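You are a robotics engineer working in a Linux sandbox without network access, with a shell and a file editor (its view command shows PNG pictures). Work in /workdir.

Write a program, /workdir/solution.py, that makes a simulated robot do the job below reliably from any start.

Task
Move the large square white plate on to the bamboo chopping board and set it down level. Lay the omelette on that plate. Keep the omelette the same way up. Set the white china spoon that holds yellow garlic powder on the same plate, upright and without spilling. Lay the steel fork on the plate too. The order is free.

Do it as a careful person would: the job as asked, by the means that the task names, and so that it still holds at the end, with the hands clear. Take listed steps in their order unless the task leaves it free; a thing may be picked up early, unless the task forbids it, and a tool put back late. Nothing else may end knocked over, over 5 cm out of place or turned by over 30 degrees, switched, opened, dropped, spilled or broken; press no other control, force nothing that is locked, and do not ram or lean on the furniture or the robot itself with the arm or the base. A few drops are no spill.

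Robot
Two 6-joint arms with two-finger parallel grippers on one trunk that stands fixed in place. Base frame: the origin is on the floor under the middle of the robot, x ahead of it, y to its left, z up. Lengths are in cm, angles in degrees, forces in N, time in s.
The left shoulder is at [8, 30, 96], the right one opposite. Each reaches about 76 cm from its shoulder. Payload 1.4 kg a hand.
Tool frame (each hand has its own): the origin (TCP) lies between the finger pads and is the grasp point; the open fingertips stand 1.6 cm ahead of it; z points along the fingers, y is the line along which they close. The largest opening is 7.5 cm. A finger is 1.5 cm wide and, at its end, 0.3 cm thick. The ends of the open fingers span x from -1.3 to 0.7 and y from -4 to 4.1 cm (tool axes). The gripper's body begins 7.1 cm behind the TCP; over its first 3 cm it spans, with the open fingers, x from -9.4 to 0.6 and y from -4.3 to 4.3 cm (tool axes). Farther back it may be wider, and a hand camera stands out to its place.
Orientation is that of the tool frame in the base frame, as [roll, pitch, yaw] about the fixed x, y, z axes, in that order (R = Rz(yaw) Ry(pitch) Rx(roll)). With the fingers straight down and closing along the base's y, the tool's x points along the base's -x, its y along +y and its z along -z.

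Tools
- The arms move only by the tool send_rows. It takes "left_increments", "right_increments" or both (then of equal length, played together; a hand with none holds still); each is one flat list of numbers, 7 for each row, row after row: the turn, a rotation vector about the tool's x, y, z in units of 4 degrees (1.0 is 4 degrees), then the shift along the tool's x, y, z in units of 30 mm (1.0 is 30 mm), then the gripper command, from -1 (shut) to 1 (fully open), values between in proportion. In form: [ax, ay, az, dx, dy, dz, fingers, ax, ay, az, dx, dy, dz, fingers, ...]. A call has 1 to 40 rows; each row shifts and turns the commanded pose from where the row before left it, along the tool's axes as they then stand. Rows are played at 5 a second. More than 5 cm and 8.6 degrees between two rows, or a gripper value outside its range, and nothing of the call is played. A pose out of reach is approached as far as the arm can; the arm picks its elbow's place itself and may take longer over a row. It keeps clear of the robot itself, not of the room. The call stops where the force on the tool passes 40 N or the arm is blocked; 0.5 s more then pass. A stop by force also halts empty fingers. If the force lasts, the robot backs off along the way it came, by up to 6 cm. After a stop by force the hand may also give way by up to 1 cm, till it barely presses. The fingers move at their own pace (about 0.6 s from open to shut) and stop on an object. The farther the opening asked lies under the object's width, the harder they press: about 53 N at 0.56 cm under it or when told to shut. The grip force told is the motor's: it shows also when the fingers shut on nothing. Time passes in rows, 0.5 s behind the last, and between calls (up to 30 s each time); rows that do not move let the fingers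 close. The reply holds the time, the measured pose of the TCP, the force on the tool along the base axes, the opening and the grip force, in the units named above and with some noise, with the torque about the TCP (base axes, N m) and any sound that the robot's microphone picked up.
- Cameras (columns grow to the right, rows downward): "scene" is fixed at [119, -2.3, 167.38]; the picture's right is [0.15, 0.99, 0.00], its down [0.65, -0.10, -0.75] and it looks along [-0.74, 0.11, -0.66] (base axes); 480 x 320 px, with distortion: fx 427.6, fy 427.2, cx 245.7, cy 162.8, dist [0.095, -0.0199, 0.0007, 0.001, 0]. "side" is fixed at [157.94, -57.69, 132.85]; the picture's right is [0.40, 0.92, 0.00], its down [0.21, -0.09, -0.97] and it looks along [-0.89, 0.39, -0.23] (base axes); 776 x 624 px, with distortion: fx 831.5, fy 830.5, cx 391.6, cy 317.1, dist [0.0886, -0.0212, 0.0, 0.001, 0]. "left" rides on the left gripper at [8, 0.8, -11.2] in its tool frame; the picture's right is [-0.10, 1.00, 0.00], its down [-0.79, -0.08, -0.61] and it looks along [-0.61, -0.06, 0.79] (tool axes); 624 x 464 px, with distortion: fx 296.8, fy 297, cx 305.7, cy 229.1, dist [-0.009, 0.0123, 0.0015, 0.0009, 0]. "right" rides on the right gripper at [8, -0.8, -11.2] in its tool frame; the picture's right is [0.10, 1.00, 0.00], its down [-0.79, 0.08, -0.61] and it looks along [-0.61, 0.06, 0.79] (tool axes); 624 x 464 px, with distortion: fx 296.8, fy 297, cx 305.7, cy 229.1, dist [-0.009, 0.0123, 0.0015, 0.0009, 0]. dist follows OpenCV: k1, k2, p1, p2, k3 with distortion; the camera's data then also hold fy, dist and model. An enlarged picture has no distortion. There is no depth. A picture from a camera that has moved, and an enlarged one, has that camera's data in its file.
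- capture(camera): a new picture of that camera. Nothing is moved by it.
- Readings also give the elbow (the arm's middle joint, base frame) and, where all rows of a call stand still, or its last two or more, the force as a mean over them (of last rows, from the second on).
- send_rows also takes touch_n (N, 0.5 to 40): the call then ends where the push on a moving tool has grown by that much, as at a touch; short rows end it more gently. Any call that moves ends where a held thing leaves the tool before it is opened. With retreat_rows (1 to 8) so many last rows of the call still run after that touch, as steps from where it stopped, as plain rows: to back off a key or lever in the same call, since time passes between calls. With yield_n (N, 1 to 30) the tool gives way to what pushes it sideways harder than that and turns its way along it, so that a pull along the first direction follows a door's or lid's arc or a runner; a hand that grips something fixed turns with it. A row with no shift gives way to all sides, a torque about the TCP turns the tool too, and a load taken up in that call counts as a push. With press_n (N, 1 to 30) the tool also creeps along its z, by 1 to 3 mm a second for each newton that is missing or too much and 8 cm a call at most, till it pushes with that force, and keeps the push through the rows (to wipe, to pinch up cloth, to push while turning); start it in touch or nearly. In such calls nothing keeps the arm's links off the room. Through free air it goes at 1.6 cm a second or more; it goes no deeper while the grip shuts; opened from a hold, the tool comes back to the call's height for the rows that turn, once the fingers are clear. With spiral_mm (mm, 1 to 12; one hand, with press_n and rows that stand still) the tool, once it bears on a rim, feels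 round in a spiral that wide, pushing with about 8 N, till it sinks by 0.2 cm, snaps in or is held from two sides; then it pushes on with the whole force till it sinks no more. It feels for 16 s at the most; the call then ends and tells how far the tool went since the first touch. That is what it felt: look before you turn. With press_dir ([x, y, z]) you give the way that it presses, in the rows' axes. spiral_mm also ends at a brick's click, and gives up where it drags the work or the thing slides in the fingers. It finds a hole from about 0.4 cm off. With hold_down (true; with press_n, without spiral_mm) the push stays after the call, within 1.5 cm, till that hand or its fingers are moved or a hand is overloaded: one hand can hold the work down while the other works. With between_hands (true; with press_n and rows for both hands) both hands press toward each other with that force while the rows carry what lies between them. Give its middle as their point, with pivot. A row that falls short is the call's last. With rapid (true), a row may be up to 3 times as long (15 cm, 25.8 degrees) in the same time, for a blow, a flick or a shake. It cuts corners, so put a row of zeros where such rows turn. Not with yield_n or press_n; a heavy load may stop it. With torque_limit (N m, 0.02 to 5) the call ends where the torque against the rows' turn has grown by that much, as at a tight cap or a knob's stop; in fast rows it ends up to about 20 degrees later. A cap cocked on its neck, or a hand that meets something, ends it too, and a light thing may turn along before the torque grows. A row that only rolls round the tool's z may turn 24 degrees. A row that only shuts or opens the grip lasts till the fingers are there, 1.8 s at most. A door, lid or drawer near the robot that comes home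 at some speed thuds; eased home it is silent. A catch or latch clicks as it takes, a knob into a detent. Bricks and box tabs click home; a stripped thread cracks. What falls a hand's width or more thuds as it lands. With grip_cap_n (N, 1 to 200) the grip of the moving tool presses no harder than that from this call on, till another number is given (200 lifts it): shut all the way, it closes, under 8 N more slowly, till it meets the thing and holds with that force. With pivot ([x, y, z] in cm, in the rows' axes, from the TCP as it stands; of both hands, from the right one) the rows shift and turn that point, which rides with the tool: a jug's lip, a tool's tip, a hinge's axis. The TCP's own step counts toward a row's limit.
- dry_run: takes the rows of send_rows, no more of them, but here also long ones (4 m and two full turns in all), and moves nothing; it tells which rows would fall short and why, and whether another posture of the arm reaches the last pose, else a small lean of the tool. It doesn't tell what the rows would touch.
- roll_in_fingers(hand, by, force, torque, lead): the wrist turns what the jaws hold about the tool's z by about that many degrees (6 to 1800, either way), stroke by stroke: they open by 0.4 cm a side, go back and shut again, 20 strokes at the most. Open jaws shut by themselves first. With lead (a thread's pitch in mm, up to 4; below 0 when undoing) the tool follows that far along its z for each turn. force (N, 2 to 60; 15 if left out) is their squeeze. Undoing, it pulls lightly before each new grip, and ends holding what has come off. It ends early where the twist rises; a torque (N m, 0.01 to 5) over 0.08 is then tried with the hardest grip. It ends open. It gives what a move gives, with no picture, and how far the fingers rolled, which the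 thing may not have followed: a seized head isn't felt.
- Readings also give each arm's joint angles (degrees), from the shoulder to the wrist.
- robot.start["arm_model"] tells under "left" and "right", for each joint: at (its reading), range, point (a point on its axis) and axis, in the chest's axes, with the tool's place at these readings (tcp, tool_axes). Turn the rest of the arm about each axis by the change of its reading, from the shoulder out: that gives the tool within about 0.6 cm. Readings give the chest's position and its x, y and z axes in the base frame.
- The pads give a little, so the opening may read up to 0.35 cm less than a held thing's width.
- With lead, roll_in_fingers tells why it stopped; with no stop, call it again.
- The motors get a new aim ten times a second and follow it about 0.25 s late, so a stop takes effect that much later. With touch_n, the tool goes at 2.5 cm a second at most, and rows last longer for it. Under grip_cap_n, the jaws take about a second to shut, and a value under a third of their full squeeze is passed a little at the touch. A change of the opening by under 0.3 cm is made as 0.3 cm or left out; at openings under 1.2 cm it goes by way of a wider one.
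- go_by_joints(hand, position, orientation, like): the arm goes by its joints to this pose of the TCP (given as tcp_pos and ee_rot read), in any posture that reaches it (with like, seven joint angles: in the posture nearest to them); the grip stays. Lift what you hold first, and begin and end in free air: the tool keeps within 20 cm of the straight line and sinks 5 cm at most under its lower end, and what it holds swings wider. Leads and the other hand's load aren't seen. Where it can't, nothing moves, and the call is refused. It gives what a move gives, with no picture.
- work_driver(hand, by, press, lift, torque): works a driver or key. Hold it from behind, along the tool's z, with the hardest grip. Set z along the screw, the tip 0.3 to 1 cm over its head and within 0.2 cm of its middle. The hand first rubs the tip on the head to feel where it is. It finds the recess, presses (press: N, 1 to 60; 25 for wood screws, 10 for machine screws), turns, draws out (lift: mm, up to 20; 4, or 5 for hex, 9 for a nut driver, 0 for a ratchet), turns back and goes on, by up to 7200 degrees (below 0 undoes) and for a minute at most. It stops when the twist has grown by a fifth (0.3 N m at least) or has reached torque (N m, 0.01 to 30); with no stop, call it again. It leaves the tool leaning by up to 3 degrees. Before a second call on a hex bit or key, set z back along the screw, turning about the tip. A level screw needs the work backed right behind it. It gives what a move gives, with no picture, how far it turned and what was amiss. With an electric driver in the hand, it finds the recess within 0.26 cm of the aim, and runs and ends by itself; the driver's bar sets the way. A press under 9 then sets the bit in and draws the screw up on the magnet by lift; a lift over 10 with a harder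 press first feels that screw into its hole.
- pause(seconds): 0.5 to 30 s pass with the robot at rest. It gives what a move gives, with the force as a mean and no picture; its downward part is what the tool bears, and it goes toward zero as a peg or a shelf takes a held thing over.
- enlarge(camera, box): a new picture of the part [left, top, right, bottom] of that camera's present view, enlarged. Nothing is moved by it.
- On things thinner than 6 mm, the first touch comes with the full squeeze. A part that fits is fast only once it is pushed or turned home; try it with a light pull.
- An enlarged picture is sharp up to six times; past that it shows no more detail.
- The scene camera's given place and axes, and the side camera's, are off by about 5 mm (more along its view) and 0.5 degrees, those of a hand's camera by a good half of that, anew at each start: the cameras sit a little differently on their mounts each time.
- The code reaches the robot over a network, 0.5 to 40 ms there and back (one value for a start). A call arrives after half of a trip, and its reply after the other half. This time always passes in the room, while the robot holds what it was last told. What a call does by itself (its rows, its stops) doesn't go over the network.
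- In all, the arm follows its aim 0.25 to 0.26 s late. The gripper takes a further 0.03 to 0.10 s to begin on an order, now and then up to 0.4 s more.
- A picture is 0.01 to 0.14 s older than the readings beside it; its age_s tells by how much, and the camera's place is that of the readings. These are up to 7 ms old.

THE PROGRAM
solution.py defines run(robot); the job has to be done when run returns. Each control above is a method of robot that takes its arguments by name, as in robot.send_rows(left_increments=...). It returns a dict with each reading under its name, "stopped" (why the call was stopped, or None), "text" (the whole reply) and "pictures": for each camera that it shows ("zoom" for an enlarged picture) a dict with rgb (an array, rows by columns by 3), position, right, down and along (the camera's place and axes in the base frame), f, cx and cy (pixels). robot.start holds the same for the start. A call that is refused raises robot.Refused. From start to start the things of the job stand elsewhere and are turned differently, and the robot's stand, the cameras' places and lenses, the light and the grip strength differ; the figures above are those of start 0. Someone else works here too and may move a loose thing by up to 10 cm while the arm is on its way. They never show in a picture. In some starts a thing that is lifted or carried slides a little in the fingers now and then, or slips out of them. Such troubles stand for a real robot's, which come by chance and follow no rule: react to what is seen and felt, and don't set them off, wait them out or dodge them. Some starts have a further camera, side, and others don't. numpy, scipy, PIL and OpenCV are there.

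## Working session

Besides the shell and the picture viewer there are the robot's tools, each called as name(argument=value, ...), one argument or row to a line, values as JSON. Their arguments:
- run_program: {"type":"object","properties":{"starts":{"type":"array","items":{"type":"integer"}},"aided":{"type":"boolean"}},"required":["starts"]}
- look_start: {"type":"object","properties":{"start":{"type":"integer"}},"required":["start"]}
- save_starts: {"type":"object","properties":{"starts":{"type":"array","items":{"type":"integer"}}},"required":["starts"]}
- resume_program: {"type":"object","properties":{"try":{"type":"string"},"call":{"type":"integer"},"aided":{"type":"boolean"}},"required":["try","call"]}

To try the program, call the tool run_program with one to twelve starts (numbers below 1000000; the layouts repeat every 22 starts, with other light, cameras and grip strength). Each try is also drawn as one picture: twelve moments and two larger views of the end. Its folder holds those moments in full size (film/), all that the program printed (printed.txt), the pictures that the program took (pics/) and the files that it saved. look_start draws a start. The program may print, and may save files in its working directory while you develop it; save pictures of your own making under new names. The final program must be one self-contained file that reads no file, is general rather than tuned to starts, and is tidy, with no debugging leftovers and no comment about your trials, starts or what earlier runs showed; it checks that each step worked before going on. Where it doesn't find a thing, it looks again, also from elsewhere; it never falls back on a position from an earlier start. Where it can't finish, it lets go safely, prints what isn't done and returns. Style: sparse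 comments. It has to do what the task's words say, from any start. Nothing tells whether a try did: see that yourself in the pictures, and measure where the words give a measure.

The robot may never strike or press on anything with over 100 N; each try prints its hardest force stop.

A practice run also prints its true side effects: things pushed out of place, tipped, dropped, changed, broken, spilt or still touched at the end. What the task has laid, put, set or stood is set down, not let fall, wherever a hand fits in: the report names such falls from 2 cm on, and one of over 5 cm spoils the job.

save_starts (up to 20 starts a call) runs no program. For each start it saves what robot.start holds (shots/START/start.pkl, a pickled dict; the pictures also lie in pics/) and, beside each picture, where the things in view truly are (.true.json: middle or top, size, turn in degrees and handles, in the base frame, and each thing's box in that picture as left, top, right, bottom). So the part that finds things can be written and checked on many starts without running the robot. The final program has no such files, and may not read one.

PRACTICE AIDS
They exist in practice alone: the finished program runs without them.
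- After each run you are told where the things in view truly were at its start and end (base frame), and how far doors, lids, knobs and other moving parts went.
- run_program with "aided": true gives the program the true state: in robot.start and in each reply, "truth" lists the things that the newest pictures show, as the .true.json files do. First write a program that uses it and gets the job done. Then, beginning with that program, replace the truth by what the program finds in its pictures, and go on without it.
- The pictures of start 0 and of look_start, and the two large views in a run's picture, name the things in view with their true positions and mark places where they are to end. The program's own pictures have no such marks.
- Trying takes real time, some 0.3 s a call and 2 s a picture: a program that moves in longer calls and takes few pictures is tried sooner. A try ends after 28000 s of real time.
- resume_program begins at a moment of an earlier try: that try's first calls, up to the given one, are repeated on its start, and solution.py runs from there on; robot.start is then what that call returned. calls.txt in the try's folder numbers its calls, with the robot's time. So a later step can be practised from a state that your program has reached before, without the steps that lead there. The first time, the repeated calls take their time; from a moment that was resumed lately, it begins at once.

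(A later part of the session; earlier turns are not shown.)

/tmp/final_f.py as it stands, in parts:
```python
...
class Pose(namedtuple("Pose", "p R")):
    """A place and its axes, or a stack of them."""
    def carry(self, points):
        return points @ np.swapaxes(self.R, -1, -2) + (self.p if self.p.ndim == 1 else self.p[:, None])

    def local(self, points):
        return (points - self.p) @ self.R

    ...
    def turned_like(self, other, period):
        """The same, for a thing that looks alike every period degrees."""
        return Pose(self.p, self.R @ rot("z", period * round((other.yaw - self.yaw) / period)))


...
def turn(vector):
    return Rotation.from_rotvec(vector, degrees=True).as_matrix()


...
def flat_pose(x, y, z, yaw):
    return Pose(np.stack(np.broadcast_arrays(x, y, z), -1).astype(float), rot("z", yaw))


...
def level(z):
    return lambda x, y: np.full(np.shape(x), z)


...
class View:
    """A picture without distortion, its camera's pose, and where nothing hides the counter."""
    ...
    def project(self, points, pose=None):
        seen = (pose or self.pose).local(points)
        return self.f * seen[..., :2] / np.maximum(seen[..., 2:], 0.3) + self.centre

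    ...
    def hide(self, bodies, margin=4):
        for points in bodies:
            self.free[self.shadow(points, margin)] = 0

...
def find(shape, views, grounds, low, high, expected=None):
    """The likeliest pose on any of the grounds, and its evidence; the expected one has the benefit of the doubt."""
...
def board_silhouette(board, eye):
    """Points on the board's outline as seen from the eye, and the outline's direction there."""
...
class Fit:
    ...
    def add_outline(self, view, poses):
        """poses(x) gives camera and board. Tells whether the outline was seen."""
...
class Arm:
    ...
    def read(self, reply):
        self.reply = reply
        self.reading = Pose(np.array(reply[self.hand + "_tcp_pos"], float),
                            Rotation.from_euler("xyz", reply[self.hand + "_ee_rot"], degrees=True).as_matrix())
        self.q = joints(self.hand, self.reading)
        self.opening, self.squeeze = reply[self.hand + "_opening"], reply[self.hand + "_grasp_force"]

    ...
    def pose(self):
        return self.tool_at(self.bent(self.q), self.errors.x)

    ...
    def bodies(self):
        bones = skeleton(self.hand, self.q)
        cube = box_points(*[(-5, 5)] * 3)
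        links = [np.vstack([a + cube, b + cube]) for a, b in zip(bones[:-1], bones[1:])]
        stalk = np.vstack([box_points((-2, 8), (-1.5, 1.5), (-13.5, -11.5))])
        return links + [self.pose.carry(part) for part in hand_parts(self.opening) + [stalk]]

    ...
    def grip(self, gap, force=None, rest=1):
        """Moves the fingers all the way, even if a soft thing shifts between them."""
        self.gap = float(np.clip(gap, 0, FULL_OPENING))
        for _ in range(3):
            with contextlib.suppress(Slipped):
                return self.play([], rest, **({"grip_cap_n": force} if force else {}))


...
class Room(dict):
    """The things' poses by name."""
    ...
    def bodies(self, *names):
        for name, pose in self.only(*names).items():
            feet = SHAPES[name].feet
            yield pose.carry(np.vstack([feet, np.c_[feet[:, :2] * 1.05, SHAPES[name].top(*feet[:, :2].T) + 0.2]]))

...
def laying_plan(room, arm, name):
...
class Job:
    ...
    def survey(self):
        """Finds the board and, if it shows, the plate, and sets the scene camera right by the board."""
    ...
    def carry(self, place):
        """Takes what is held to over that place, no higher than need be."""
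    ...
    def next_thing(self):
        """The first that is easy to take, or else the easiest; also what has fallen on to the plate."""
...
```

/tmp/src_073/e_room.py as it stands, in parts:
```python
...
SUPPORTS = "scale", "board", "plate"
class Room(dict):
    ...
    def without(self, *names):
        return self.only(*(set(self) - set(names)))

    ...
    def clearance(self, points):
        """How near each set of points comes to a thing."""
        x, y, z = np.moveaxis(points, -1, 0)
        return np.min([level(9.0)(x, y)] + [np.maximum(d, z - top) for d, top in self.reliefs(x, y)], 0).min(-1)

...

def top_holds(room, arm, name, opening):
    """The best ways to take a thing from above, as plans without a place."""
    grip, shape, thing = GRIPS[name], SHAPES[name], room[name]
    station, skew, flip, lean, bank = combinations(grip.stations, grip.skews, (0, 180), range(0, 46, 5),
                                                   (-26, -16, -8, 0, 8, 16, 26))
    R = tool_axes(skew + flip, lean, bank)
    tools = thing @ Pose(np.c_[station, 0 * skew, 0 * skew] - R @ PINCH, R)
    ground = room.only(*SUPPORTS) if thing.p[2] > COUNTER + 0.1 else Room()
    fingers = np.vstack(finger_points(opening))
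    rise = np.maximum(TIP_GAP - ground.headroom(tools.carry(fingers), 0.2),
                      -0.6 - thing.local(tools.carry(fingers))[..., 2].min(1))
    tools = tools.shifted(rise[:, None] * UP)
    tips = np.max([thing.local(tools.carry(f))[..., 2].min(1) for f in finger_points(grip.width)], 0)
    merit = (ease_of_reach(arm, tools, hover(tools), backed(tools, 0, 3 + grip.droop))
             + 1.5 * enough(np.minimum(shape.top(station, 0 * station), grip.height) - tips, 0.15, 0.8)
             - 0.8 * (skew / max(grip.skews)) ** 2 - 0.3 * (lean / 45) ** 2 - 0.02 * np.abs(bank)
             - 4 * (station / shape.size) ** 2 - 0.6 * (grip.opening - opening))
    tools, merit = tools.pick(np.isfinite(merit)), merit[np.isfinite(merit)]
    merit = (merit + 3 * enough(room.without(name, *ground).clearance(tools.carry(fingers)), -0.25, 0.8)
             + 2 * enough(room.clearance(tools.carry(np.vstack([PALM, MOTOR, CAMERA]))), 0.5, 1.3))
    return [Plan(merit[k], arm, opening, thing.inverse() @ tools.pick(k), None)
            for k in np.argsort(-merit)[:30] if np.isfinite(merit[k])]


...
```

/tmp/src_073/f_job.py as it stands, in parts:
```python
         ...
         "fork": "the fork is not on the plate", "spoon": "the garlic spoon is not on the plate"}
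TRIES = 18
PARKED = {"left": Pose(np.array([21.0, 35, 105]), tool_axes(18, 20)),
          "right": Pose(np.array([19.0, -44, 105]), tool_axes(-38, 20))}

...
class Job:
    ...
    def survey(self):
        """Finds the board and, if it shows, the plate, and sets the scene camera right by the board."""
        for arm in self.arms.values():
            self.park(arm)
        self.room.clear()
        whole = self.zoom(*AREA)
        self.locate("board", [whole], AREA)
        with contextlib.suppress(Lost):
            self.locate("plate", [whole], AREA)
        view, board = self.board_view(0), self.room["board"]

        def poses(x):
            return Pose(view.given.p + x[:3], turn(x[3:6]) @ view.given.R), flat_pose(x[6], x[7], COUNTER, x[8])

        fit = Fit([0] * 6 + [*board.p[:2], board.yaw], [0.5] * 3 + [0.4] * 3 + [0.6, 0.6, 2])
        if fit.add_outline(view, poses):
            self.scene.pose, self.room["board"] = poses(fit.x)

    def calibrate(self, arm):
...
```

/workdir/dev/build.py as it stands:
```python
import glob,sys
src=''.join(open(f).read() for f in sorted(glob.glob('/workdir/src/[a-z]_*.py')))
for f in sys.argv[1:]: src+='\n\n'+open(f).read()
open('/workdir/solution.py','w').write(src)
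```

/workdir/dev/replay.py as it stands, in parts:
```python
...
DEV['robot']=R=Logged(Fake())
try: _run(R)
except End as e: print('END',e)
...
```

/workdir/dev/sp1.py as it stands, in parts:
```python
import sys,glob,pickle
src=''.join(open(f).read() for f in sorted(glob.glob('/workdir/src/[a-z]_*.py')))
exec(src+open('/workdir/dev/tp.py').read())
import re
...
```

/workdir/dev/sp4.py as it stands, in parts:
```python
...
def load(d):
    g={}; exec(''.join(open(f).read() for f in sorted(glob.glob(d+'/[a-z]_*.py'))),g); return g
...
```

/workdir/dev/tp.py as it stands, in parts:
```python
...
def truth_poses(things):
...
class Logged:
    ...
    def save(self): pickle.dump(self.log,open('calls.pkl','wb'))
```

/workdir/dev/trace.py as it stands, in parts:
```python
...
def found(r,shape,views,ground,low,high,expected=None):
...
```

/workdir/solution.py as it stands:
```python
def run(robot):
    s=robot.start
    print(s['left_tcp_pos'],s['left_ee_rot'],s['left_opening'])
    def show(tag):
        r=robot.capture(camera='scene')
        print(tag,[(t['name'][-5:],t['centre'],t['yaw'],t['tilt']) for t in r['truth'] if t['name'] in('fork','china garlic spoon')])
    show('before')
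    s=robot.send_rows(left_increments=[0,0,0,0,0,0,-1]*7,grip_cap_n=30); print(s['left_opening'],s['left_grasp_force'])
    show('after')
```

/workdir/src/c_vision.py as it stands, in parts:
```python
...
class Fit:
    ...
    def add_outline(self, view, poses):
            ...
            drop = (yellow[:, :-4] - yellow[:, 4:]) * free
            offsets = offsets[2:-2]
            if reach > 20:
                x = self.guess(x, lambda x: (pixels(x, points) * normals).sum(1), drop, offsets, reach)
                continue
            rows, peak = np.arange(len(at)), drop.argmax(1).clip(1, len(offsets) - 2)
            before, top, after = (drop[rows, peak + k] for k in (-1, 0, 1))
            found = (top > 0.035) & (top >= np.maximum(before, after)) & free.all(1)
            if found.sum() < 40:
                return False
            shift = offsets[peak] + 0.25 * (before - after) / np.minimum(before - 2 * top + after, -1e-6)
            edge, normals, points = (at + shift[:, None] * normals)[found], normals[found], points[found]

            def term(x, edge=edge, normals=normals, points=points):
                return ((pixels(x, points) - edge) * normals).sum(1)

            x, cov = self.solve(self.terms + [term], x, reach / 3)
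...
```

```bash
cd /workdir && cat > /tmp/v3.py <<'E'
import glob,pickle,sys,json
src=''.join(open(f).read() for f in sorted(glob.glob('/workdir/src/[a-z]_*.py')))
src=src.replace("            if found.sum() < 40:","            print('  reach',reach,'found',found.sum(),'free',free.all(1).sum(),x.round(2))\n            if found.sum() < 40:")
exec(src+open('/workdir/dev/tp.py').read())
from PIL import Image, ImageDraw
def pic(f):
    d=json.load(open(f[:-4]+'.json')); d['rgb']=np.array(Image.open(f).convert('RGB')); return d
view=View(pic(f'/workdir/runs/083_start419777/pics/009_zoom.png'))
room=Room(plate=flat_pose(54.8,-5.75,91.8,-3)); view.hide(room.bodies('plate')); board=flat_pose(53.04,22,90,0)
def poses(x):
    return Pose(view.given.p + x[:3], turn(x[3:6]) @ view.given.R), flat_pose(x[6], x[7], COUNTER, x[8])
for spread in ([0.5] * 3 + [0.4] * 3 + [0.6, 0.6, 2],[0.7] * 3 + [0.5] * 3 + [1.5, 1.5, 2]):
    fit = Fit([0] * 6 + [*board.p[:2], board.yaw], spread)
    print(fit.add_outline(view, poses),fit.x,[np.median(np.abs(t(fit.x))) for t in fit.terms])
im=Image.fromarray((view.rgb*(0.5+0.5*view.free[...,None])).astype(np.uint8)).resize((960,640)); d=ImageDraw.Draw(im)
pts=view.project(board.carry(board_silhouette(board,view.pose.p)[0]))*2+0.5
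d.line([tuple(p) for p in pts],fill='red'); im.save('/tmp/a.png')
E
python3 /tmp/v3.py
sed -i 's/    s=robot.send_rows(left_increments=\[0,0,0,0,0,0,-1\]\*7,grip_cap_n=30); print(s\[.left_opening.\],s\[.left_grasp_force.\])/    s=robot.send_rows(left_increments=[0,0,0,0,0,0,-1]*7,grip_cap_n=4); print(s["time"],s["left_opening"],s["left_grasp_force"]); show("soft")\n    s=robot.send_rows(left_increments=[0,0,0,0,0,0,-1]*4,grip_cap_n=30); print(s["time"],s["left_opening"],s["left_grasp_force"])/' solution.py; tail -5 solution.py
```

```text
  reach 10 found 129 free 129 [-0.95  0.43 -0.22 -0.24 -0.83  0.07 54.02 20.46 -0.15]
  reach 5 found 130 free 130 [-0.82  1.66 -1.22 -0.55 -0.45  0.09 54.23 19.61 -0.17]
  reach 3 found 131 free 131 [-0.83  1.54 -1.25 -0.43 -0.54  0.13 54.23 19.78  0.04]
False [ 0.    0.    0.    0.    0.    0.   53.04 22.    0.  ] []
  reach 10 found 128 free 128 [-0.91  0.57 -1.44 -0.6  -0.32 -0.13 54.36 18.36 -0.11]
  reach 5 found 129 free 129 [-0.37  0.82 -1.28 -0.76 -0.34  0.03 54.74 18.22 -0.3 ]
  reach 3 found 131 free 131 [-0.38  0.82 -1.25 -0.76 -0.36  0.03 54.76 18.23 -0.25]
True [-0.38  0.82 -1.24 -0.77 -0.36  0.03 54.76 18.22 -0.24] [np.float64(0.19096193336152448)]
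        print(tag,[(t['name'][-5:],t['centre'],t['yaw'],t['tilt']) for t in r['truth'] if t['name'] in('fork','china garlic spoon')])
    show('before')
    s=robot.send_rows(left_increments=[0,0,0,0,0,0,-1]*7,grip_cap_n=4); print(s["time"],s["left_opening"],s["left_grasp_force"]); show("soft")
    s=robot.send_rows(left_increments=[0,0,0,0,0,0,-1]*4,grip_cap_n=30); print(s["time"],s["left_opening"],s["left_grasp_force"])
    show('after')
```

resume_program(
  try="083_start583246",
  call=130,
  aided=true,
)

```text
start 583246: the program ran to its end; ended at 240 s after 5 calls; force stops 0; side effects: fork is still touched; picture: runs/086_start583246/film.png
truly, at the start (base frame, cm): square dinner plate middle [55.0, -7.0, 93.1], turned -90.0 degrees; chopping board top [55.7, 15.5, 91.7], turned 0.0 degrees; omelette middle [51.5, 38.0, 91.0]; china garlic spoon middle [61.9, 47.1, 91.4], turned 97.0 degrees; fork middle [46.0, 55.9, 91.1], turned -74.0 degrees; kitchen scale tare button middle [44.4, -12.5, 91.9], slid to -0.0 (shut 0.0, open 0.2); bamboo chopping board middle [54.0, 18.0, 90.9], turned 0.0 degrees; kitchen scale middle [53.0, -7.0, 90.9], turned -90.0 degrees; top right island drawer middle [62.7, -13.0, 77.9], slid to 0.0 (shut 0.0, open 47.5); island cupboard door middle [42.9, 44.9, 51.0], turned to 0.0 degrees (shut 0.0, open 108.0); second right island drawer middle [62.7, -13.0, 63.5], slid to 0.0 (shut 0.0, open 47.5)
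truly, at the end (base frame, cm): square dinner plate middle [53.9, 16.5, 93.0], turned -90.0 degrees; chopping board top [55.7, 15.5, 91.7], turned 0.0 degrees; omelette middle [51.8, 12.3, 93.6]; china garlic spoon middle [65.0, 48.9, 91.4], turned 10.0 degrees; fork middle [54.3, 55.4, 91.1], turned -50.0 degrees; china salt spoon middle [78.5, 51.9, 91.6], turned -57.0 degrees; mushroom slice middle [80.4, 59.8, 94.8], turned 162.0 degrees; mushroom slice middle [80.6, 60.6, 93.0], turned 90.0 degrees; mushroom slice middle [80.9, 58.6, 95.5], turned -180.0 degrees; mushroom slice middle [80.8, 61.9, 95.3], turned -144.0 degrees; mushroom slice middle [81.7, 58.4, 96.2], turned -27.0 degrees; mushroom slice middle [81.6, 60.4, 94.7], turned 99.0 degrees; mushroom slice middle [82.0, 61.7, 94.0], turned 5.0 degrees; mushroom slice middle [81.6, 62.5, 95.9], turned 174.0 degrees; glass mushroom bowl middle [82.7, 60.1, 93.0], turned -90.0 degrees; mushroom slice middle [83.4, 57.9, 95.2], turned -15.0 degrees
truly, parts that move: kitchen scale tare button slides from 0 (shut) to 2 (open) mm: -0 at the start, -0 to -0 on the way, -0 at the end; top right island drawer slides from 0 (shut) to 475 (open) mm: 0 at the start, 0 to 0 on the way, 0 at the end; island cupboard door turns from 0 (shut) to 108 (open) degrees: 0 at the start, 0 to 0 on the way, 0 at the end; second right island drawer slides from 0 (shut) to 475 (open) mm: 0 at the start, 0 to 0 on the way, 0 at the end
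[54.35, 54.98, 92.26] [158.9, 24.4, 117.8] 2.87
before [('spoon', [62.3, 47.1, 91.4], 94.0, 0), ('fork', [54.3, 55.5, 91.1], -60.0, 0)]
238.6 0.63 6.7
soft [('spoon', [65.0, 48.9, 91.4], 10.0, 3), ('fork', [54.3, 55.4, 91.1], -50.0, 3)]
239.9 0.59 28.7
after [('spoon', [65.0, 48.9, 91.4], 10.0, 3), ('fork', [54.3, 55.4, 91.1], -50.0, 3)]
```

```bash
cd /workdir && nproc && python3 dev/build.py && cat > dev/survey_test.py <<'E'
import glob,pickle,sys,json,os
os.environ['OMP_NUM_THREADS']='1'
src=''.join(open(f).read() for f in sorted(glob.glob('/workdir/src/[a-z]_*.py')))
exec(src+open('/workdir/dev/tp.py').read())
from PIL import Image
from multiprocessing import Pool
cv2.setNumThreads(1)
def pic(f):
    d=json.load(open(f[:-4]+'.json')); d['rgb']=np.array(Image.open(f).convert('RGB')); return d
def truth(s):
    d=json.load(open(f'/workdir/shots/{s%22}/pics/000_scene.true.json'))
    return truth_poses(d if isinstance(d,list) else d['things'])
def prep(r):
    s=int(r.split('start')[1]); T=truth(s); z=sorted(glob.glob(r+'/pics/*_zoom.png'))
    if 'board' not in T or 'plate' not in T: return None
    whole,view=View(pic(z[0])),View(pic(z[1]))
    if np.percentile(whole.grey,90)<100: return None
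    board,e=find(BOARD,[whole],(level(COUNTER),),*AREA)
    plate,e2=find(EMPTY_PLATE,[whole],(level(COUNTER+SCALE_HEIGHT),),*AREA)
    return r,z[1],tuple(board),tuple(plate),e,e2
if __name__=='__main__':
    runs={}
    for r in sorted(glob.glob('/workdir/runs/*_start*')):
        if int(r.split('/')[-1][:3])>=33 and len(glob.glob(r+'/pics/*_zoom.png'))>20 and os.path.exists(r+'/pics/000_scene.png') and len(open(r+'/calls.txt').readlines())>150: runs.setdefault(r.split('start')[1],r)
    with Pool(os.cpu_count()) as p: out=[o for o in p.map(prep,list(runs.values())) if o]
    pickle.dump(out,open('/tmp/survey.pkl','wb')); print(len(out))
E
time timeout 560 python3 dev/survey_test.py
```

```text
2
122
real	1m29.610s
user	2m36.149s
sys	0m4.547s
```

```bash
cd /workdir && cat > dev/survey_test2.py <<'E'
exec(open('/workdir/dev/survey_test.py').read().split("if __name__")[0])
SP={'old':[0.5]*3+[0.4]*3+[0.6,0.6,2],'mid':[0.6]*3+[0.45]*3+[1.5,1.5,2],'wide':[0.7]*3+[0.5]*3+[3,3,3],'wider':[1.0]*3+[0.7]*3+[3,3,3]}
def one(o):
    r,z,board,plate,e,e2=o; board=Pose(*board); T=truth(int(r.split('start')[1]))
    view=View(pic(z)); view.hide(Room(plate=Pose(*plate) if e2>0.02 else T['plate']).bodies('plate'))
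    def poses(x): return Pose(view.given.p + x[:3], turn(x[3:6]) @ view.given.R), flat_pose(x[6], x[7], COUNTER, x[8])
    ref=Fit([0]*6+[*T['board'].p[:2],T['board'].yaw],[1.0]*3+[0.6]*3+[0.03]*3)
    if not ref.add_outline(view,poses): return r,None,None
    pts=np.array([T['plate'].p+[-11,0,2.6],T['board'].p+[5,30,1],T['board'].p+[-8,25,1]])
    cam,b=poses(ref.x); rays=cam.local(pts); res={}
    for k,sp in SP.items():
        fit=Fit([0]*6+[*board.p[:2],board.yaw],sp); ok=fit.add_outline(view,poses)
        c2,b2=poses(fit.x); d=rays@c2.R.T; got=c2.p+d*((pts[:,2]-c2.p[2])/d[:,2])[:,None]
        b2=b2.turned_like(b,180)
        res[k]=ok,np.linalg.norm(b2.local(got)-b.local(pts),axis=1).max(),np.hypot(*(b2.p-b.p)[:2])
    return r,np.r_[view.given.R.T@ref.x[:3],view.given.R.T@ref.x[3:6]],res
with Pool(2) as p: out=p.map(one,pickle.load(open('/tmp/survey.pkl','rb')))
print('ref failed',[r for r,x,_ in out if x is None]); out=[o for o in out if o[1] is not None]
X=np.array([o[1] for o in out]); print('std',X.std(0),'max',np.abs(X).max(0))
for k in SP:
    A=np.array([o[2][k] for o in out],float); print(k,'fails',[out[i][0][-12:] for i in np.flatnonzero(A[:,0]==0)],'rel',np.percentile(A[:,1],[50,90,100]),'abs',np.percentile(A[:,2],[50,90,100]))
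E
time timeout 560 python3 dev/survey_test2.py
```

```text
ref failed []
std [0.29 0.38 0.53 0.29 0.24 0.26] max [0.79 1.15 1.75 0.97 0.7  0.63]
old fails ['_start419777'] rel [0.08 0.16 2.01] abs [0.79 1.45 4.11]
mid fails [] rel [0.06 0.11 0.21] abs [0.76 1.33 2.12]
wide fails [] rel [0.05 0.1  0.23] abs [0.77 1.4  2.36]
wider fails [] rel [0.04 0.08 0.25] abs [0.74 1.38 2.42]
real	0m32.934s
user	0m52.530s
sys	0m7.343s
```

```bash
cd /workdir && cp -r src /tmp/src_083 && cat dev/ed.py && python3 - <<'E'
def sub(f,a,b):
    s=open(f).read(); assert s.count(a)==1,(f,a,s.count(a)); open(f,'w').write(s.replace(a,b))
sub('src/f_job.py','''        fit = Fit([0] * 6 + [*board.p[:2], board.yaw], [0.5] * 3 + [0.4] * 3 + [0.6, 0.6, 2])
        if fit.add_outline(view, poses):
            self.scene.pose, self.room["board"] = poses(fit.x)
''','''        for leeway in (1, 2, 0.5):
            fit = Fit([0] * 6 + [*board.p[:2], board.yaw], leeway * SCENE_SPREAD)
            if fit.add_outline(view, poses):
                self.scene.pose, self.room["board"] = poses(fit.x)
                break
''')
sub('src/f_job.py','''TRIES = 18
''','''TRIES = 18
SCENE_SPREAD = np.repeat([0.7, 0.5, 3.0], 3)  # shift and turn of the scene camera, and the board's pose
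''')
sub('src/e_room.py','''def top_holds(room, arm, name, opening):''','''def jostling(room, name, station, skew):
    """How hard the fork would flick a neighbour as it swings into line with the shutting fingers."""
    if name != "fork":
        return 0
    swung = room[name] @ flat_pose(station, 0, 0, skew) @ flat_pose(-station, 0, 0, 0)
    return np.maximum(1.0 - room.without(name, *SUPPORTS).clearance(swung.carry(FORK.feet) * [1, 1, 0]), 0)


def top_holds(room, arm, name, opening):''')
sub('src/e_room.py','''             - 4 * (station / shape.size) ** 2 - 0.6 * (grip.opening - opening))''','''             - 4 * (station / shape.size) ** 2 - 0.6 * (grip.opening - opening)
             - 5 * jostling(room, name, station, skew))''')
E
ls dev; grep -n "" dev/reach*.py | head -40
```

```text
def sub(path, old, new, count=1):
    s=open(path).read(); assert s.count(old)>=1, (path, old); open(path,'w').write(s.replace(old,new,count))
def between(path, a, b, new):
    s=open(path).read(); i=s.index(a); j=s.index(b,i) if b else len(s); open(path,'w').write(s[:i]+new+s[j:])
a,b,c,d,e,f=['/workdir/src/'+n+'.py' for n in ('a_geom','b_shapes','c_vision','d_arm','e_room','f_job')]
all.pkl
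all2.pkl
arm0.py
b1.py
build.py
cams.py
chk.py
ed.py
ends.py
ev.py
ev2.py
exp1.py
exp2.py
exp3.py
exp4.py
exp5.py
fk1.py
fk2.py
fk3.py
glare.py
hands.py
inject.py
kin.py
lag.py
lib.py
mkcfg.py
mkp.sh
mkprobe.py
mont.py
p1.py
p2.py
pics.py
pp1.py
pp2.py
pp3.py
probe_slide.py
rect.py
replay.py
seq.py
shim.py
shove.py
show.py
slide.py
sp1.py
sp2.py
sp3.py
sp4.py
sum.sh
summ.py
survey_test.py
survey_test2.py
t1.py
tp.py
tr.sh
trace.py
truecam.py
v1.py
v10.py
v11.py
v12.py
v13.py
v14.py
v2.py
v3.py
v4.py
v5.py
v6.py
v7.py
v8.py
v9.py
vis0.pygrep: dev/reach*.py: No such file or directory
```

```bash
cd /workdir && cat > dev/plans.py <<'E'
import glob,pickle,sys,json,os
os.environ['OMP_NUM_THREADS']='1'
def load(d):
    g={}; exec(''.join(open(f).read() for f in sorted(glob.glob(d+'/[a-z]_*.py')))+open('/workdir/dev/tp.py').read(),g); return g
class R:
    def __init__(s,n): s.start=pickle.load(open(f'/workdir/shots/{n}/start.pkl','rb'))
def setup(g,n):
    d=json.load(open(f'/workdir/shots/{n}/pics/000_scene.true.json')); T=g['truth_poses'](d if isinstance(d,list) else d['things'])
    job=g['Job'](R(n)); job.room=g['Room'](T); job.room['scale']=g['flat_pose'](*T['plate'].p[:2],90,0)
    job.room['plate']=g['flat_pose'](*(T['board'].p[:2]+[0,-1.2]),91.75,0)
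    return job
def sequence(g,job):
    np=g['np']; out=[]
    for _ in range(3):
        try: name=job.next_thing()
        except Exception as e: out.append('STUCK'); break
        if not name: break
        p=g['laying_plan'](job.room,job.left,name)
        out.append(f"{name} m={p.merit:.1f} st={p.hold.carry(g['PINCH'])[0]:.1f} sk={g['wrap'](np.degrees(np.arctan2(-p.hold.R[0,1],p.hold.R[1,1])),180):.0f}"); job.room[name]=p.place
    return out
if __name__=='__main__':
    G=[load('/tmp/src_083'),load('/workdir/src')]
    for n in range(22):
        a,b=[sequence(g,setup(g,n)) for g in G]
        print(n,'same' if a==b else f'{a}\n   {b}')
    for g in G:
        job=setup(g,583246); job.room['fork']=g['flat_pose'](54.3,55.5,90,-60); job.room['spoon']=g['flat_pose'](62.3,47.1,90,94)@g['flat_pose'](1.8,0,0,0)
        print(sequence(g,job))
E
time python3 dev/plans.py
```

```text
0 same
1 same
2 same
3 same
4 same
5 same
6 same
7 same
8 same
9 same
10 same
11 same
12 same
13 same
14 same
15 same
16 same
17 same
18 same
19 same
20 same
21 same
['omelette m=-0.3 st=-0.0 sk=0', 'spoon m=-1.3 st=-0.0 sk=-40', 'fork m=-3.1 st=2.5 sk=10']
['omelette m=-0.3 st=-0.0 sk=0', 'spoon m=-1.3 st=-0.0 sk=-40', 'fork m=-3.1 st=2.5 sk=10']
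real	5m16.969s
user	5m6.475s
sys	0m9.225s
```

```bash
cd /workdir && cat > /tmp/v4.py <<'E'
exec(open('/workdir/dev/plans.py').read().split("if __name__")[0])
g=load('/workdir/src'); globals().update({k:v for k,v in g.items() if k not in('load','R')})
job=setup(g,583246); del job.room['omelette']; job.room['fork']=flat_pose(54.3,55.5,90,-60); job.room['spoon']=flat_pose(62.3,47.1,90,94)@flat_pose(1.8,0,0,0)
print(jostling(job.room,'fork',np.zeros(3),np.array([-10,0,10.])),laying_plan(job.room,job.left,'fork').merit)
del job.room['fork']
for d in (58,60,61,62,63,64,65):
    row=[]
    for yaw in range(0,360,30):
        job.room['spoon']=flat_pose(6+d*np.cos(0.3),30+d*np.sin(0.3),90,yaw+17)
        p=top_holds(job.room,job.left,'spoon',6.0); row.append(f"{p[0].merit:5.1f}" if p else '    -')
    print(d,' '.join(row))
ds=[]
for n in range(22):
    d=json.load(open(f'/workdir/shots/{n}/pics/000_scene.true.json')); T=truth_poses(d if isinstance(d,list) else d['things']); ds.append(round(float(np.hypot(*(T['spoon'].p[:2]-[6,30]))),1))
print(sorted(ds))
E
time python3 /tmp/v4.py; tail -32 runs/073_start551/solution.py
```

```text
[0.   0.61 2.04] -3.2126849104821793
58  -0.2  -0.2  -0.5  -1.7  -0.5  -0.2  -0.2  -0.2  -0.5  -1.7  -0.5  -0.2
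60  -0.2  -0.3  -0.7  -2.0  -0.8  -0.3  -0.2  -0.3  -0.7  -2.0  -0.8  -0.3
61  -0.2  -0.3  -0.8     -  -0.8  -0.3  -0.2  -0.3  -0.8     -  -0.8  -0.3
62  -0.3  -0.3  -1.1     -  -1.1  -0.3  -0.3  -0.3  -1.1     -  -1.1  -0.3
63  -0.3  -0.5  -1.5     -  -1.6  -0.5  -0.3  -0.5  -1.5     -  -1.6  -0.5
64  -0.8  -1.3  -2.4     -  -2.5  -1.3  -0.8  -1.3  -2.4     -  -2.5  -1.3
65     -     -     -     -     -     -     -     -     -     -     -     -
[44.8, 44.8, 45.3, 46.9, 47.0, 48.8, 49.1, 49.6, 49.8, 50.2, 50.3, 51.0, 51.0, 51.1, 51.4, 51.6, 51.6, 51.9, 52.1, 53.7, 56.6, 58.8]
traced(Arm,'grip',lambda r,a,*x,**k:f"{x} o={a.opening} f={a.reply[a.hand+'_grasp_force']} z={a.pose.p[2]:.2f}")
_init=Job.__init__
def init(self,robot): DEV['job']=self; _init(self,robot)
Job.__init__=init
_run=globals().get('run') or (lambda robot: Job(robot).work())
def run(robot):
    DEV['robot']=robot=Logged(robot); t=time.time()
    try:
        with open('trace.txt','w',buffering=1) as f, contextlib.redirect_stdout(f): _run(robot)
    finally:
        L=open('trace.txt').read().split('\n')
        print('\n'.join(l[:110] for l in L if ('!!' in l and 'close_in' not in l) or l.startswith(('Not done','   #')))[-250:])
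        robot.save(); pickle.dump({k:DEV[k] for k in ('views','finds')},open('views.pkl','wb')); print('real',round(time.time()-t))


def _go(robot):
    job=Job(robot); arm=job.left
    arm.errors.x=np.array([-0.34,0.98,0.92,0.4,-2.42,-1.76,0.52,-0.47,-0.12,0.09,-1.92,-0.27,-0.13,0.22,0.21,-0.45,0.05]); arm.calibrated=True
    arm.gap=0.0; job.plate_lifted=True
    job.room=Room(board=flat_pose(54.1,2.8,90,0),plate=flat_pose(54.38,1.28,91.8,15),scale=flat_pose(55.15,-22.2,90,0),omelette=flat_pose(51.7,-2.44,92.97,-21),spoon=flat_pose(58.4,30.2,90,112))
    job.at_work=arm,'fork'; job.hold=flat_pose(42.5,26.0,91.35,-74).inverse()@arm.pose
    job.pick_up=lambda name: best_place(job.room,arm,name,job.hold)[1]
    job.lay('fork'); job.park(arm); job.look_round(); print('!! undone',job.undone())
_run=_go


_run_s=run
def run(robot):
    pics=robot.start.setdefault('pictures',{})
    for c in('scene','left','right'):
        if c not in pics: pics[c]=robot.capture(camera=c)['pictures'][c]
    _run_s(robot)
real	0m4.600s
user	0m4.241s
sys	0m0.325s
```

```bash
cd /workdir && sed -e 's/^try: _run(R)/def _stop(job):\n    L=lambda P:f"Pose(np.array({P.p.tolist()}),np.array({P.R.tolist()}))"\n    open("\/tmp\/inj.py","w").write(f"""\ndef _go(robot):\n    job=Job(robot); arm=job.left; arm.errors.x=np.array({job.left.errors.x.tolist()}); arm.calibrated=True\n    job.scene.pose={L(job.scene.pose)}; job.plate_lifted=True\n    job.room=Room(board={L(job.room["board"])},scale={L(job.room["plate"])})\n    job.room["scale"]=flat_pose(*job.room["scale"].p[:2],90,0)\n    for _ in range(8):\n        try:\n            if job.step(): break\n        except Trouble as e: print("!!",e)\n    print("!! undone",job.undone())\n_run=_go\n""".replace("XX","")); raise End\nJob.look_round=_stop\ntry: _run(R)/'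 dev/replay.py > /tmp/rep2.py && python3 - <<'E'
s=open('/tmp/rep2.py').read().replace('job.room["board"])}','job.room[B_])}').replace('job.room["plate"])}','job.room[P_])}')
open('/tmp/rep2.py','w').write("B_='board';P_='plate'\n"+s)
E
python3 /tmp/rep2.py 083_start583246 583246 /tmp/src_083 | grep -v pic | cut -c1-200 | tail -4; cut -c1-150 /tmp/inj.py; sed -n 109,120p runs/083_start583246/calls.txt | tr '\n' ';'; python3 dev/build.py dev/tp.py dev/trace.py /tmp/inj.py dev/shim.py
```

```text
#27 travel miss [-0.07 -0.04 -0.03] [-0.  -0.7 -0. ] z=100.97 bias [-0.12 -0.21 -0.19  0.15 -0.17 -0.13] F=[-0.4, -0.3, 0.7] o=7.5
#29 board_is_there . -> .
#29 calibrate left [ 1.05  0.23  0.45 -0.35  2.28 -5.85 -0.02  0.33 -0.25 -0.06 -0.85 -0.17  0.23  0.33  0.16 -0.03 -0.02] [0.82, 0.53, 0.16, 0.19, 0.19, 0.32, 1.98] t=0.0
END 

def _go(robot):
    job=Job(robot); arm=job.left; arm.errors.x=np.array([1.054640426281767, 0.23404451388234473, 0.45200478811815736, -0.34771789732926095, 2.27584223
    job.scene.pose=Pose(np.array([115.88091040052505, -9.495206509903353, 171.67533956382312]),np.array([[0.34990318928770364, 0.6887254226522842, -0.
    job.room=Room(board=Pose(np.array([54.128293546937904, 17.946698331141523, 90.0]),np.array([[0.999984290102023, -0.005605314367014718, 0.0], [0.00
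    job.room["scale"]=flat_pose(*job.room["scale"].p[:2],90,0)
    for _ in range(8):
        try:
            if job.step(): break
        except Trouble as e: print("!!",e)
    print("!! undone",job.undone())
_run=_go
109 187.7 s enlarge;110 194.2 s send_rows;111 195.9 s send_rows;112 197.5 s send_rows;113 197.5 s dry_run;114 202.0 s send_rows;115 202.0 s enlarge;116 202.6 s enlarge;117 202.7 s enlarge;118 205.4 s enlarge;119 205.8 s enlarge;120 208.9 s send_rows;
```

resume_program(
  try="083_start583246",
  call=114,
  aided=true,
)

```text
start 583246: the program ran to its end; ended at 440 s after 122 calls; force stops 0; side effects: none; picture: runs/087_start583246/film.png
truly, at the start (base frame, cm): square dinner plate middle [55.0, -7.0, 93.1], turned -90.0 degrees; chopping board top [55.7, 15.5, 91.7], turned 0.0 degrees; omelette middle [51.5, 38.0, 91.0]; china garlic spoon middle [61.9, 47.1, 91.4], turned 97.0 degrees; fork middle [46.0, 55.9, 91.1], turned -74.0 degrees; kitchen scale tare button middle [44.4, -12.5, 91.9], slid to -0.0 (shut 0.0, open 0.2); bamboo chopping board middle [54.0, 18.0, 90.9], turned 0.0 degrees; kitchen scale middle [53.0, -7.0, 90.9], turned -90.0 degrees; top right island drawer middle [62.7, -13.0, 77.9], slid to 0.0 (shut 0.0, open 47.5); island cupboard door middle [42.9, 44.9, 51.0], turned to 0.0 degrees (shut 0.0, open 108.0); second right island drawer middle [62.7, -13.0, 63.5], slid to 0.0 (shut 0.0, open 47.5)
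truly, at the end (base frame, cm): square dinner plate middle [53.9, 16.5, 93.0], turned -90.0 degrees; chopping board top [55.7, 15.5, 91.7], turned 0.0 degrees; omelette middle [51.8, 12.3, 93.6]; china garlic spoon middle [54.4, 20.5, 93.9], turned -17.0 degrees; fork middle [54.0, 16.5, 94.1], turned 165.0 degrees; bamboo chopping board middle [54.0, 18.0, 90.9], turned 0.0 degrees; kitchen scale tare button middle [44.4, -12.5, 91.9], slid to -0.0 (shut 0.0, open 0.2)
truly, parts that move: kitchen scale tare button slides from 0 (shut) to 2 (open) mm: -0 at the start, -0 to -0 on the way, -0 at the end; top right island drawer slides from 0 (shut) to 475 (open) mm: 0 at the start, 0 to 0 on the way, 0 at the end; island cupboard door turns from 0 (shut) to 108 (open) degrees: 0 at the start, 0 to 0 on the way, 0 at the end; second right island drawer slides from 0 (shut) to 475 (open) mm: 0 at the start, 0 to 0 on the way, 0 at the end
#23 lay . spoon !! Lost the spoon is not in the fingers
!! the spoon is not in the fingers
#45 lay . fork !! Lost the fork is not in the fingers
!! the fork is not in the fingers
!! undone []
real 471
```

run_program(
  starts=[419777],
  aided=true,
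)

```text
start 419777: the program ran to its end; ended at 134 s after 118 calls; force stops 0; side effects: none; picture: runs/088_start419777/film.png
truly, at the start (base frame, cm): square dinner plate middle [55.0, -7.0, 93.1], turned -90.0 degrees; chopping board top [55.7, 15.5, 91.7], turned 0.0 degrees; omelette middle [51.5, 38.0, 91.0]; china garlic spoon middle [56.2, 46.8, 91.4], turned -156.0 degrees; fork middle [42.8, 50.3, 91.1], turned -95.0 degrees; kitchen scale tare button middle [44.4, -12.5, 91.9], slid to -0.0 (shut 0.0, open 0.2); bamboo chopping board middle [54.0, 18.0, 90.9], turned 0.0 degrees; kitchen scale middle [53.0, -7.0, 90.9], turned -90.0 degrees; top right island drawer middle [62.7, -13.0, 77.9], slid to 0.0 (shut 0.0, open 47.5); island cupboard door middle [42.9, 44.9, 51.0], turned to 0.0 degrees (shut 0.0, open 108.0); second right island drawer middle [62.7, -13.0, 63.5], slid to 0.0 (shut 0.0, open 47.5)
truly, at the end (base frame, cm): square dinner plate middle [55.0, -7.0, 93.1], turned -90.0 degrees; chopping board top [55.7, 15.5, 91.7], turned 0.0 degrees; omelette middle [51.5, 38.0, 91.0]; china garlic spoon middle [56.2, 46.8, 91.4], turned -156.0 degrees; fork middle [42.8, 50.3, 91.1], turned -95.0 degrees; bamboo chopping board middle [54.0, 18.0, 90.9], turned 0.0 degrees
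truly, parts that move: kitchen scale tare button slides from 0 (shut) to 2 (open) mm: -0 at the start, -0 to -0 on the way, -0 at the end; top right island drawer slides from 0 (shut) to 475 (open) mm: 0 at the start, 0 to 0 on the way, 0 at the end; island cupboard door turns from 0 (shut) to 108 (open) degrees: 0 at the start, 0 to 0 on the way, 0 at the end; second right island drawer slides from 0 (shut) to 475 (open) mm: 0 at the start, 0 to 0 on the way, 0 at the end
he plate is not to be found
#104 look_round . !! Lost the plate is not to be found
!! the plate is not to be found
#118 look_round . !! Lost the plate is not to be found
!! the plate is not to be found
!! undone ['plate', 'omelette', 'fork', 'spoon']
real 217
```

```bash
cd /workdir && python3 dev/build.py dev/tp.py dev/trace.py && grep -v "travel\|board_is\|settle" runs/087_start583246/trace.txt | cut -c1-175 | sed -n 1,62p
```

```text
#3 find plate 3v (54.00 16.40 91.80 y1) score 0.57 off [ 0.1 -0.1  0.1] 1
#4 find plate 1v (54.00 16.40 91.80 y1) score 0.57 off [ 0.1 -0.1  0.1] 1
#4 seek . .
#8 find fork 3v (54.16 55.48 90.03 y-58) score 0.37 off [-0.06  0.03  0.03] 1
#9 find fork 1v (54.12 55.40 90.03 y-59) score 0.32 off [-0.1  -0.05  0.03] 0
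#9 find omelette 3v (52.36 12.02 92.99 y176) score 0.49 off [ 0.4  -0.21  0.19] -3
#10 find omelette 1v (52.44 12.04 92.99 y176) score 0.53 off [ 0.48 -0.19  0.19] -3
#10 find spoon 3v (62.12 48.88 90.00 y94) score 0.30 off [-0.01 -0.01  0.  ] -1
#11 find spoon 1v (62.12 48.80 90.00 y94) score 0.32 off [-0.01 -0.09  0.  ] -1
#11 seek . .
#11 look_round .
#11 laying_plan . left spoon -> plan m=-1.27 lean=45 bank=0 hold=(-0.41 0.34 1.79 y140) place=(55.71 20.59 92.86 y-16)
#11 laying_plan . left fork -> plan m=-3.12 lean=29 bank=-16 hold=(-0.14 -0.23 2.13 y-1) place=(54.14 16.88 93.67 y164)
#11 next_thing . -> spoon
#11 laying_plan . left spoon -> plan m=-1.27 lean=45 bank=0 hold=(-0.41 0.34 1.79 y140) place=(55.71 20.59 92.86 y-16)
#15 find spoon 2v (61.88 48.32 90.00 y94) score 0.16 off [-0.25 -0.57  0.  ] -1
#15 find fork 2v (53.88 55.00 90.03 y-62) score 0.18 off [-0.34 -0.45  0.03] -2
#15 close_in . spoon -> plan m=-1.27 lean=45 bank=0 hold=(-0.41 0.34 1.79 y140) place=(55.71 20.59 92.86 y-16)
#16 grip (6.0,) o=5.87 f=0.1 z=96.94
#16 aim (61.88 48.32 90.00 y94)
#17 glide miss [ 0.09 -0.15  0.09] [-0.  -0.3 -0.5] z=94.68 bias [ 0.25  0.68 -0.79  0.38 -0.49 -0.18] F=[-9.3, -1.3, -1.9] o=5.87
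#19 find spoon 2v (61.32 48.08 90.00 y100) score 0.11 off [-0.81 -0.81  0.  ] 6
#19 aim (61.32 48.08 90.00 y100)
#20 glide miss [-0.16 -0.15 -0.11] [-0.   0.2 -0.1] z=92.38 bias [ 0.25  0.97 -1.46  0.55 -0.45 -0.16] F=[0.7, 1.2, 1.9] o=5.87
#21 glide miss [ 0.18 -0.13  0.25] [ 0.1 -0.4 -0.1] z=92.04 bias [ 0.25  0.97 -1.46  0.55 -0.45 -0.16] F=[-0.4, 0.1, 1.3] o=5.87
      TRUE #22 fork [54.4, 55.5, 91.1] yaw -60.0 tilt 0
#22 lower miss [ 0.28 -0.1  -0.05] [ 0.2 -0.4 -0. ] z=91.74 bias [ 0.25  0.97 -1.46  0.55 -0.45 -0.16] F=[-10.1, -0.4, -0.8] o=5.87
      TRUE #23 china garlic spoon [62.4, 49.4, 91.5] yaw 59.0 tilt 1
      TRUE #23 fork [55.1, 55.4, 91.3] yaw -67.0 tilt 2
#23 grip (0, 15) o=1.98 f=9.8 z=91.16
#23 lay . spoon !! Lost the spoon is not in the fingers
!! the spoon is not in the fingers
      TRUE #24 china garlic spoon [62.4, 49.4, 91.4] yaw 59.0 tilt 0
      TRUE #24 fork [55.2, 55.5, 91.1] yaw -68.0 tilt 0
#24 grip (5.0,) o=4.98 f=0.0 z=91.16
      TRUE #25 fork [55.1, 55.5, 91.1] yaw -68.0 tilt 0
#25 glide miss [ 0.07 -0.21 -0.12] [-0.  -0.2 -0. ] z=93.65 bias [ 0.25  0.97 -1.46  0.55 -0.45 -0.16] F=[-10.0, -0.6, -2.9] o=4.98
#26 glide miss [ 0.21 -0.25 -0.76] [-0.1  0.7 -0.3] z=95.50 bias [ 0.36 -0.02 -1.12  0.34 -0.42 -0.14] F=[6.1, 1.1, 0.8] o=4.98
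#26 let_go .
#29 find plate 1v (54.00 16.40 91.80 y1) score 0.64 off [-0.04 -0.05  0.1 ] 1
#31 find fork 1v (54.92 55.48 90.03 y-68) score 0.26 off [-0.1   0.03  0.03] -0
#32 find omelette 1v (52.44 12.04 92.99 y176) score 0.60 off [ 0.48 -0.19  0.19] -3
#33 find spoon 1v (63.32 50.76 90.00 y56) score 0.34 off [ 0.05 -0.18  0.  ] -3
#33 look_round .
#33 laying_plan . left spoon -> plan m=-0.39 lean=45 bank=0 hold=(-0.52 0.09 1.79 y170) place=(55.71 20.59 92.99 y-16)
#33 laying_plan . left fork -> plan m=-2.66 lean=29 bank=-16 hold=(1.36 -0.23 2.31 y-1) place=(54.14 16.88 93.67 y164)
#33 next_thing . -> fork
#34 grip (7.5,) o=7.46 f=0.1 z=105.36
#34 laying_plan . left fork -> plan m=-2.66 lean=29 bank=-16 hold=(1.36 -0.23 2.31 y-1) place=(54.14 16.88 93.67 y164)
#38 find fork 2v (55.16 54.68 90.03 y-67) score 0.26 off [ 0.14 -0.77  0.03] 0
#38 find spoon 2v (63.16 50.68 90.00 y58) score 0.34 off [-0.11 -0.26  0.  ] -2
#38 close_in . fork -> plan m=-2.66 lean=29 bank=-16 hold=(1.36 -0.23 2.31 y-1) place=(54.14 16.88 93.67 y164)
#39 grip (3.0,) o=2.97 f=0.1 z=98.03
#39 aim (55.16 54.68 90.03 y-67)
#40 glide miss [-0.06 -0.31 -0.18] [-0.3  0.4 -0.4] z=94.95 bias [ 0.5   0.65 -1.23  0.62 -0.4  -0.01] F=[-1.2, -1.0, 0.7] o=2.97
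#42 find fork 2v (54.76 55.40 90.03 y-69) score 0.31 off [-0.26 -0.05  0.03] -1
#42 aim (55.00 55.32 90.06 y-72)
#43 glide miss [-0.06 -0.02 -0.64] [-0.   0.9  0.1] z=92.43 bias [ 0.47 -0.03 -1.    0.35 -0.1   0.01] F=[6.0, 1.6, 1.1] o=2.97
#44 glide miss [ 0.01 -0.17 -0.3 ] [-0.   0.  -0.1] z=92.06 bias [ 0.47 -0.03 -1.    0.35 -0.1   0.01] F=[3.5, 0.8, -0.1] o=2.97
#44 lower miss [ 0.01 -0.17 -0.3 ] [-0.   0.  -0.1] z=92.06 bias [ 0.47 -0.03 -1.    0.35 -0.1   0.01] F=[3.5, 0.8, -0.1] o=2.97
      TRUE #45 fork [56.8, 56.0, 91.1] yaw -83.0 tilt 0
#45 grip (0, 30) o=0.0 f=40.9 z=92.42
```

run_program(
  starts=[419777],
  aided=true,
)

```text
start 419777: the program ran to its end; ended at 297 s after 162 calls; force stops 0; side effects: none; picture: runs/089_start419777/film.png
truly, at the start (base frame, cm): square dinner plate middle [55.0, -7.0, 93.1], turned -90.0 degrees; chopping board top [55.7, 15.5, 91.7], turned 0.0 degrees; omelette middle [51.5, 38.0, 91.0]; china garlic spoon middle [56.2, 46.8, 91.4], turned -156.0 degrees; fork middle [42.8, 50.3, 91.1], turned -95.0 degrees; kitchen scale tare button middle [44.4, -12.5, 91.9], slid to -0.0 (shut 0.0, open 0.2); bamboo chopping board middle [54.0, 18.0, 90.9], turned 0.0 degrees; kitchen scale middle [53.0, -7.0, 90.9], turned -90.0 degrees; top right island drawer middle [62.7, -13.0, 77.9], slid to 0.0 (shut 0.0, open 47.5); island cupboard door middle [42.9, 44.9, 51.0], turned to 0.0 degrees (shut 0.0, open 108.0); second right island drawer middle [62.7, -13.0, 63.5], slid to 0.0 (shut 0.0, open 47.5)
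truly, at the end (base frame, cm): square dinner plate middle [54.3, 16.9, 93.0], turned -90.0 degrees; chopping board top [55.7, 15.5, 91.7], turned 0.0 degrees; omelette middle [52.1, 12.8, 93.6]; china garlic spoon middle [56.9, 20.9, 93.9], turned 163.0 degrees; fork middle [54.7, 17.4, 94.1], turned 166.0 degrees; bamboo chopping board middle [54.0, 18.0, 90.9], turned 0.0 degrees; kitchen scale tare button middle [44.4, -12.5, 91.9], slid to -0.0 (shut 0.0, open 0.2)
truly, parts that move: kitchen scale tare button slides from 0 (shut) to 2 (open) mm: -0 at the start, -0 to -0 on the way, -0 at the end; top right island drawer slides from 0 (shut) to 475 (open) mm: 0 at the start, 0 to 0 on the way, 0 at the end; island cupboard door turns from 0 (shut) to 108 (open) degrees: 0 at the start, 0 to 0 on the way, 0 at the end; second right island drawer slides from 0 (shut) to 475 (open) mm: 0 at the start, 0 to 0 on the way, 0 at the end

real 537
```

```bash
cd /workdir && python3 dev/build.py && cp solution.py /tmp/final_g.py && cp -r src /tmp/src_090 && diff /tmp/final_f.py solution.py; awk 'length>120' solution.py | wc -l; python3 -m pyflakes solution.py 2>/dev/null; python3 - <<'E'
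import random
random.seed(5)
order=list(range(22)); random.shuffle(order)
print([random.randrange(100,45000)*22+k for k in order])
E
```

```text
1032a1033,1040
> def jostling(room, name, station, skew):
>     """How hard the fork would flick a neighbour as it swings into line with the shutting fingers."""
>     if name != "fork":
>         return 0
>     swung = room[name] @ flat_pose(station, 0, 0, skew) @ flat_pose(-station, 0, 0, 0)
>     return np.maximum(1.0 - room.without(name, *SUPPORTS).clearance(swung.carry(FORK.feet) * [1, 1, 0]), 0)
> 
> 
1049c1057,1058
<              - 4 * (station / shape.size) ** 2 - 0.6 * (grip.opening - opening))
---
>              - 4 * (station / shape.size) ** 2 - 0.6 * (grip.opening - opening)
>              - 5 * jostling(room, name, station, skew))
1097a1107
> SCENE_SPREAD = np.repeat([0.7, 0.5, 3.0], 3)  # shift and turn of the scene camera, and the board's pose
1225,1227c1235,1239
<         fit = Fit([0] * 6 + [*board.p[:2], board.yaw], [0.5] * 3 + [0.4] * 3 + [0.6, 0.6, 2])
<         if fit.add_outline(view, poses):
<             self.scene.pose, self.room["board"] = poses(fit.x)
---
>         for leeway in (1, 2, 0.5):
>             fit = Fit([0] * 6 + [*board.p[:2], board.yaw], leeway * SCENE_SPREAD)
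>             if fit.add_outline(view, poses):
>                 self.scene.pose, self.room["board"] = poses(fit.x)
>                 break
0
[590676, 405164, 264722, 563705, 232307, 105921, 202272, 893118, 892433, 643559, 184871, 192853, 4754, 9873, 304182, 312869, 241332, 242220, 419314, 454421, 288956, 779655]
```

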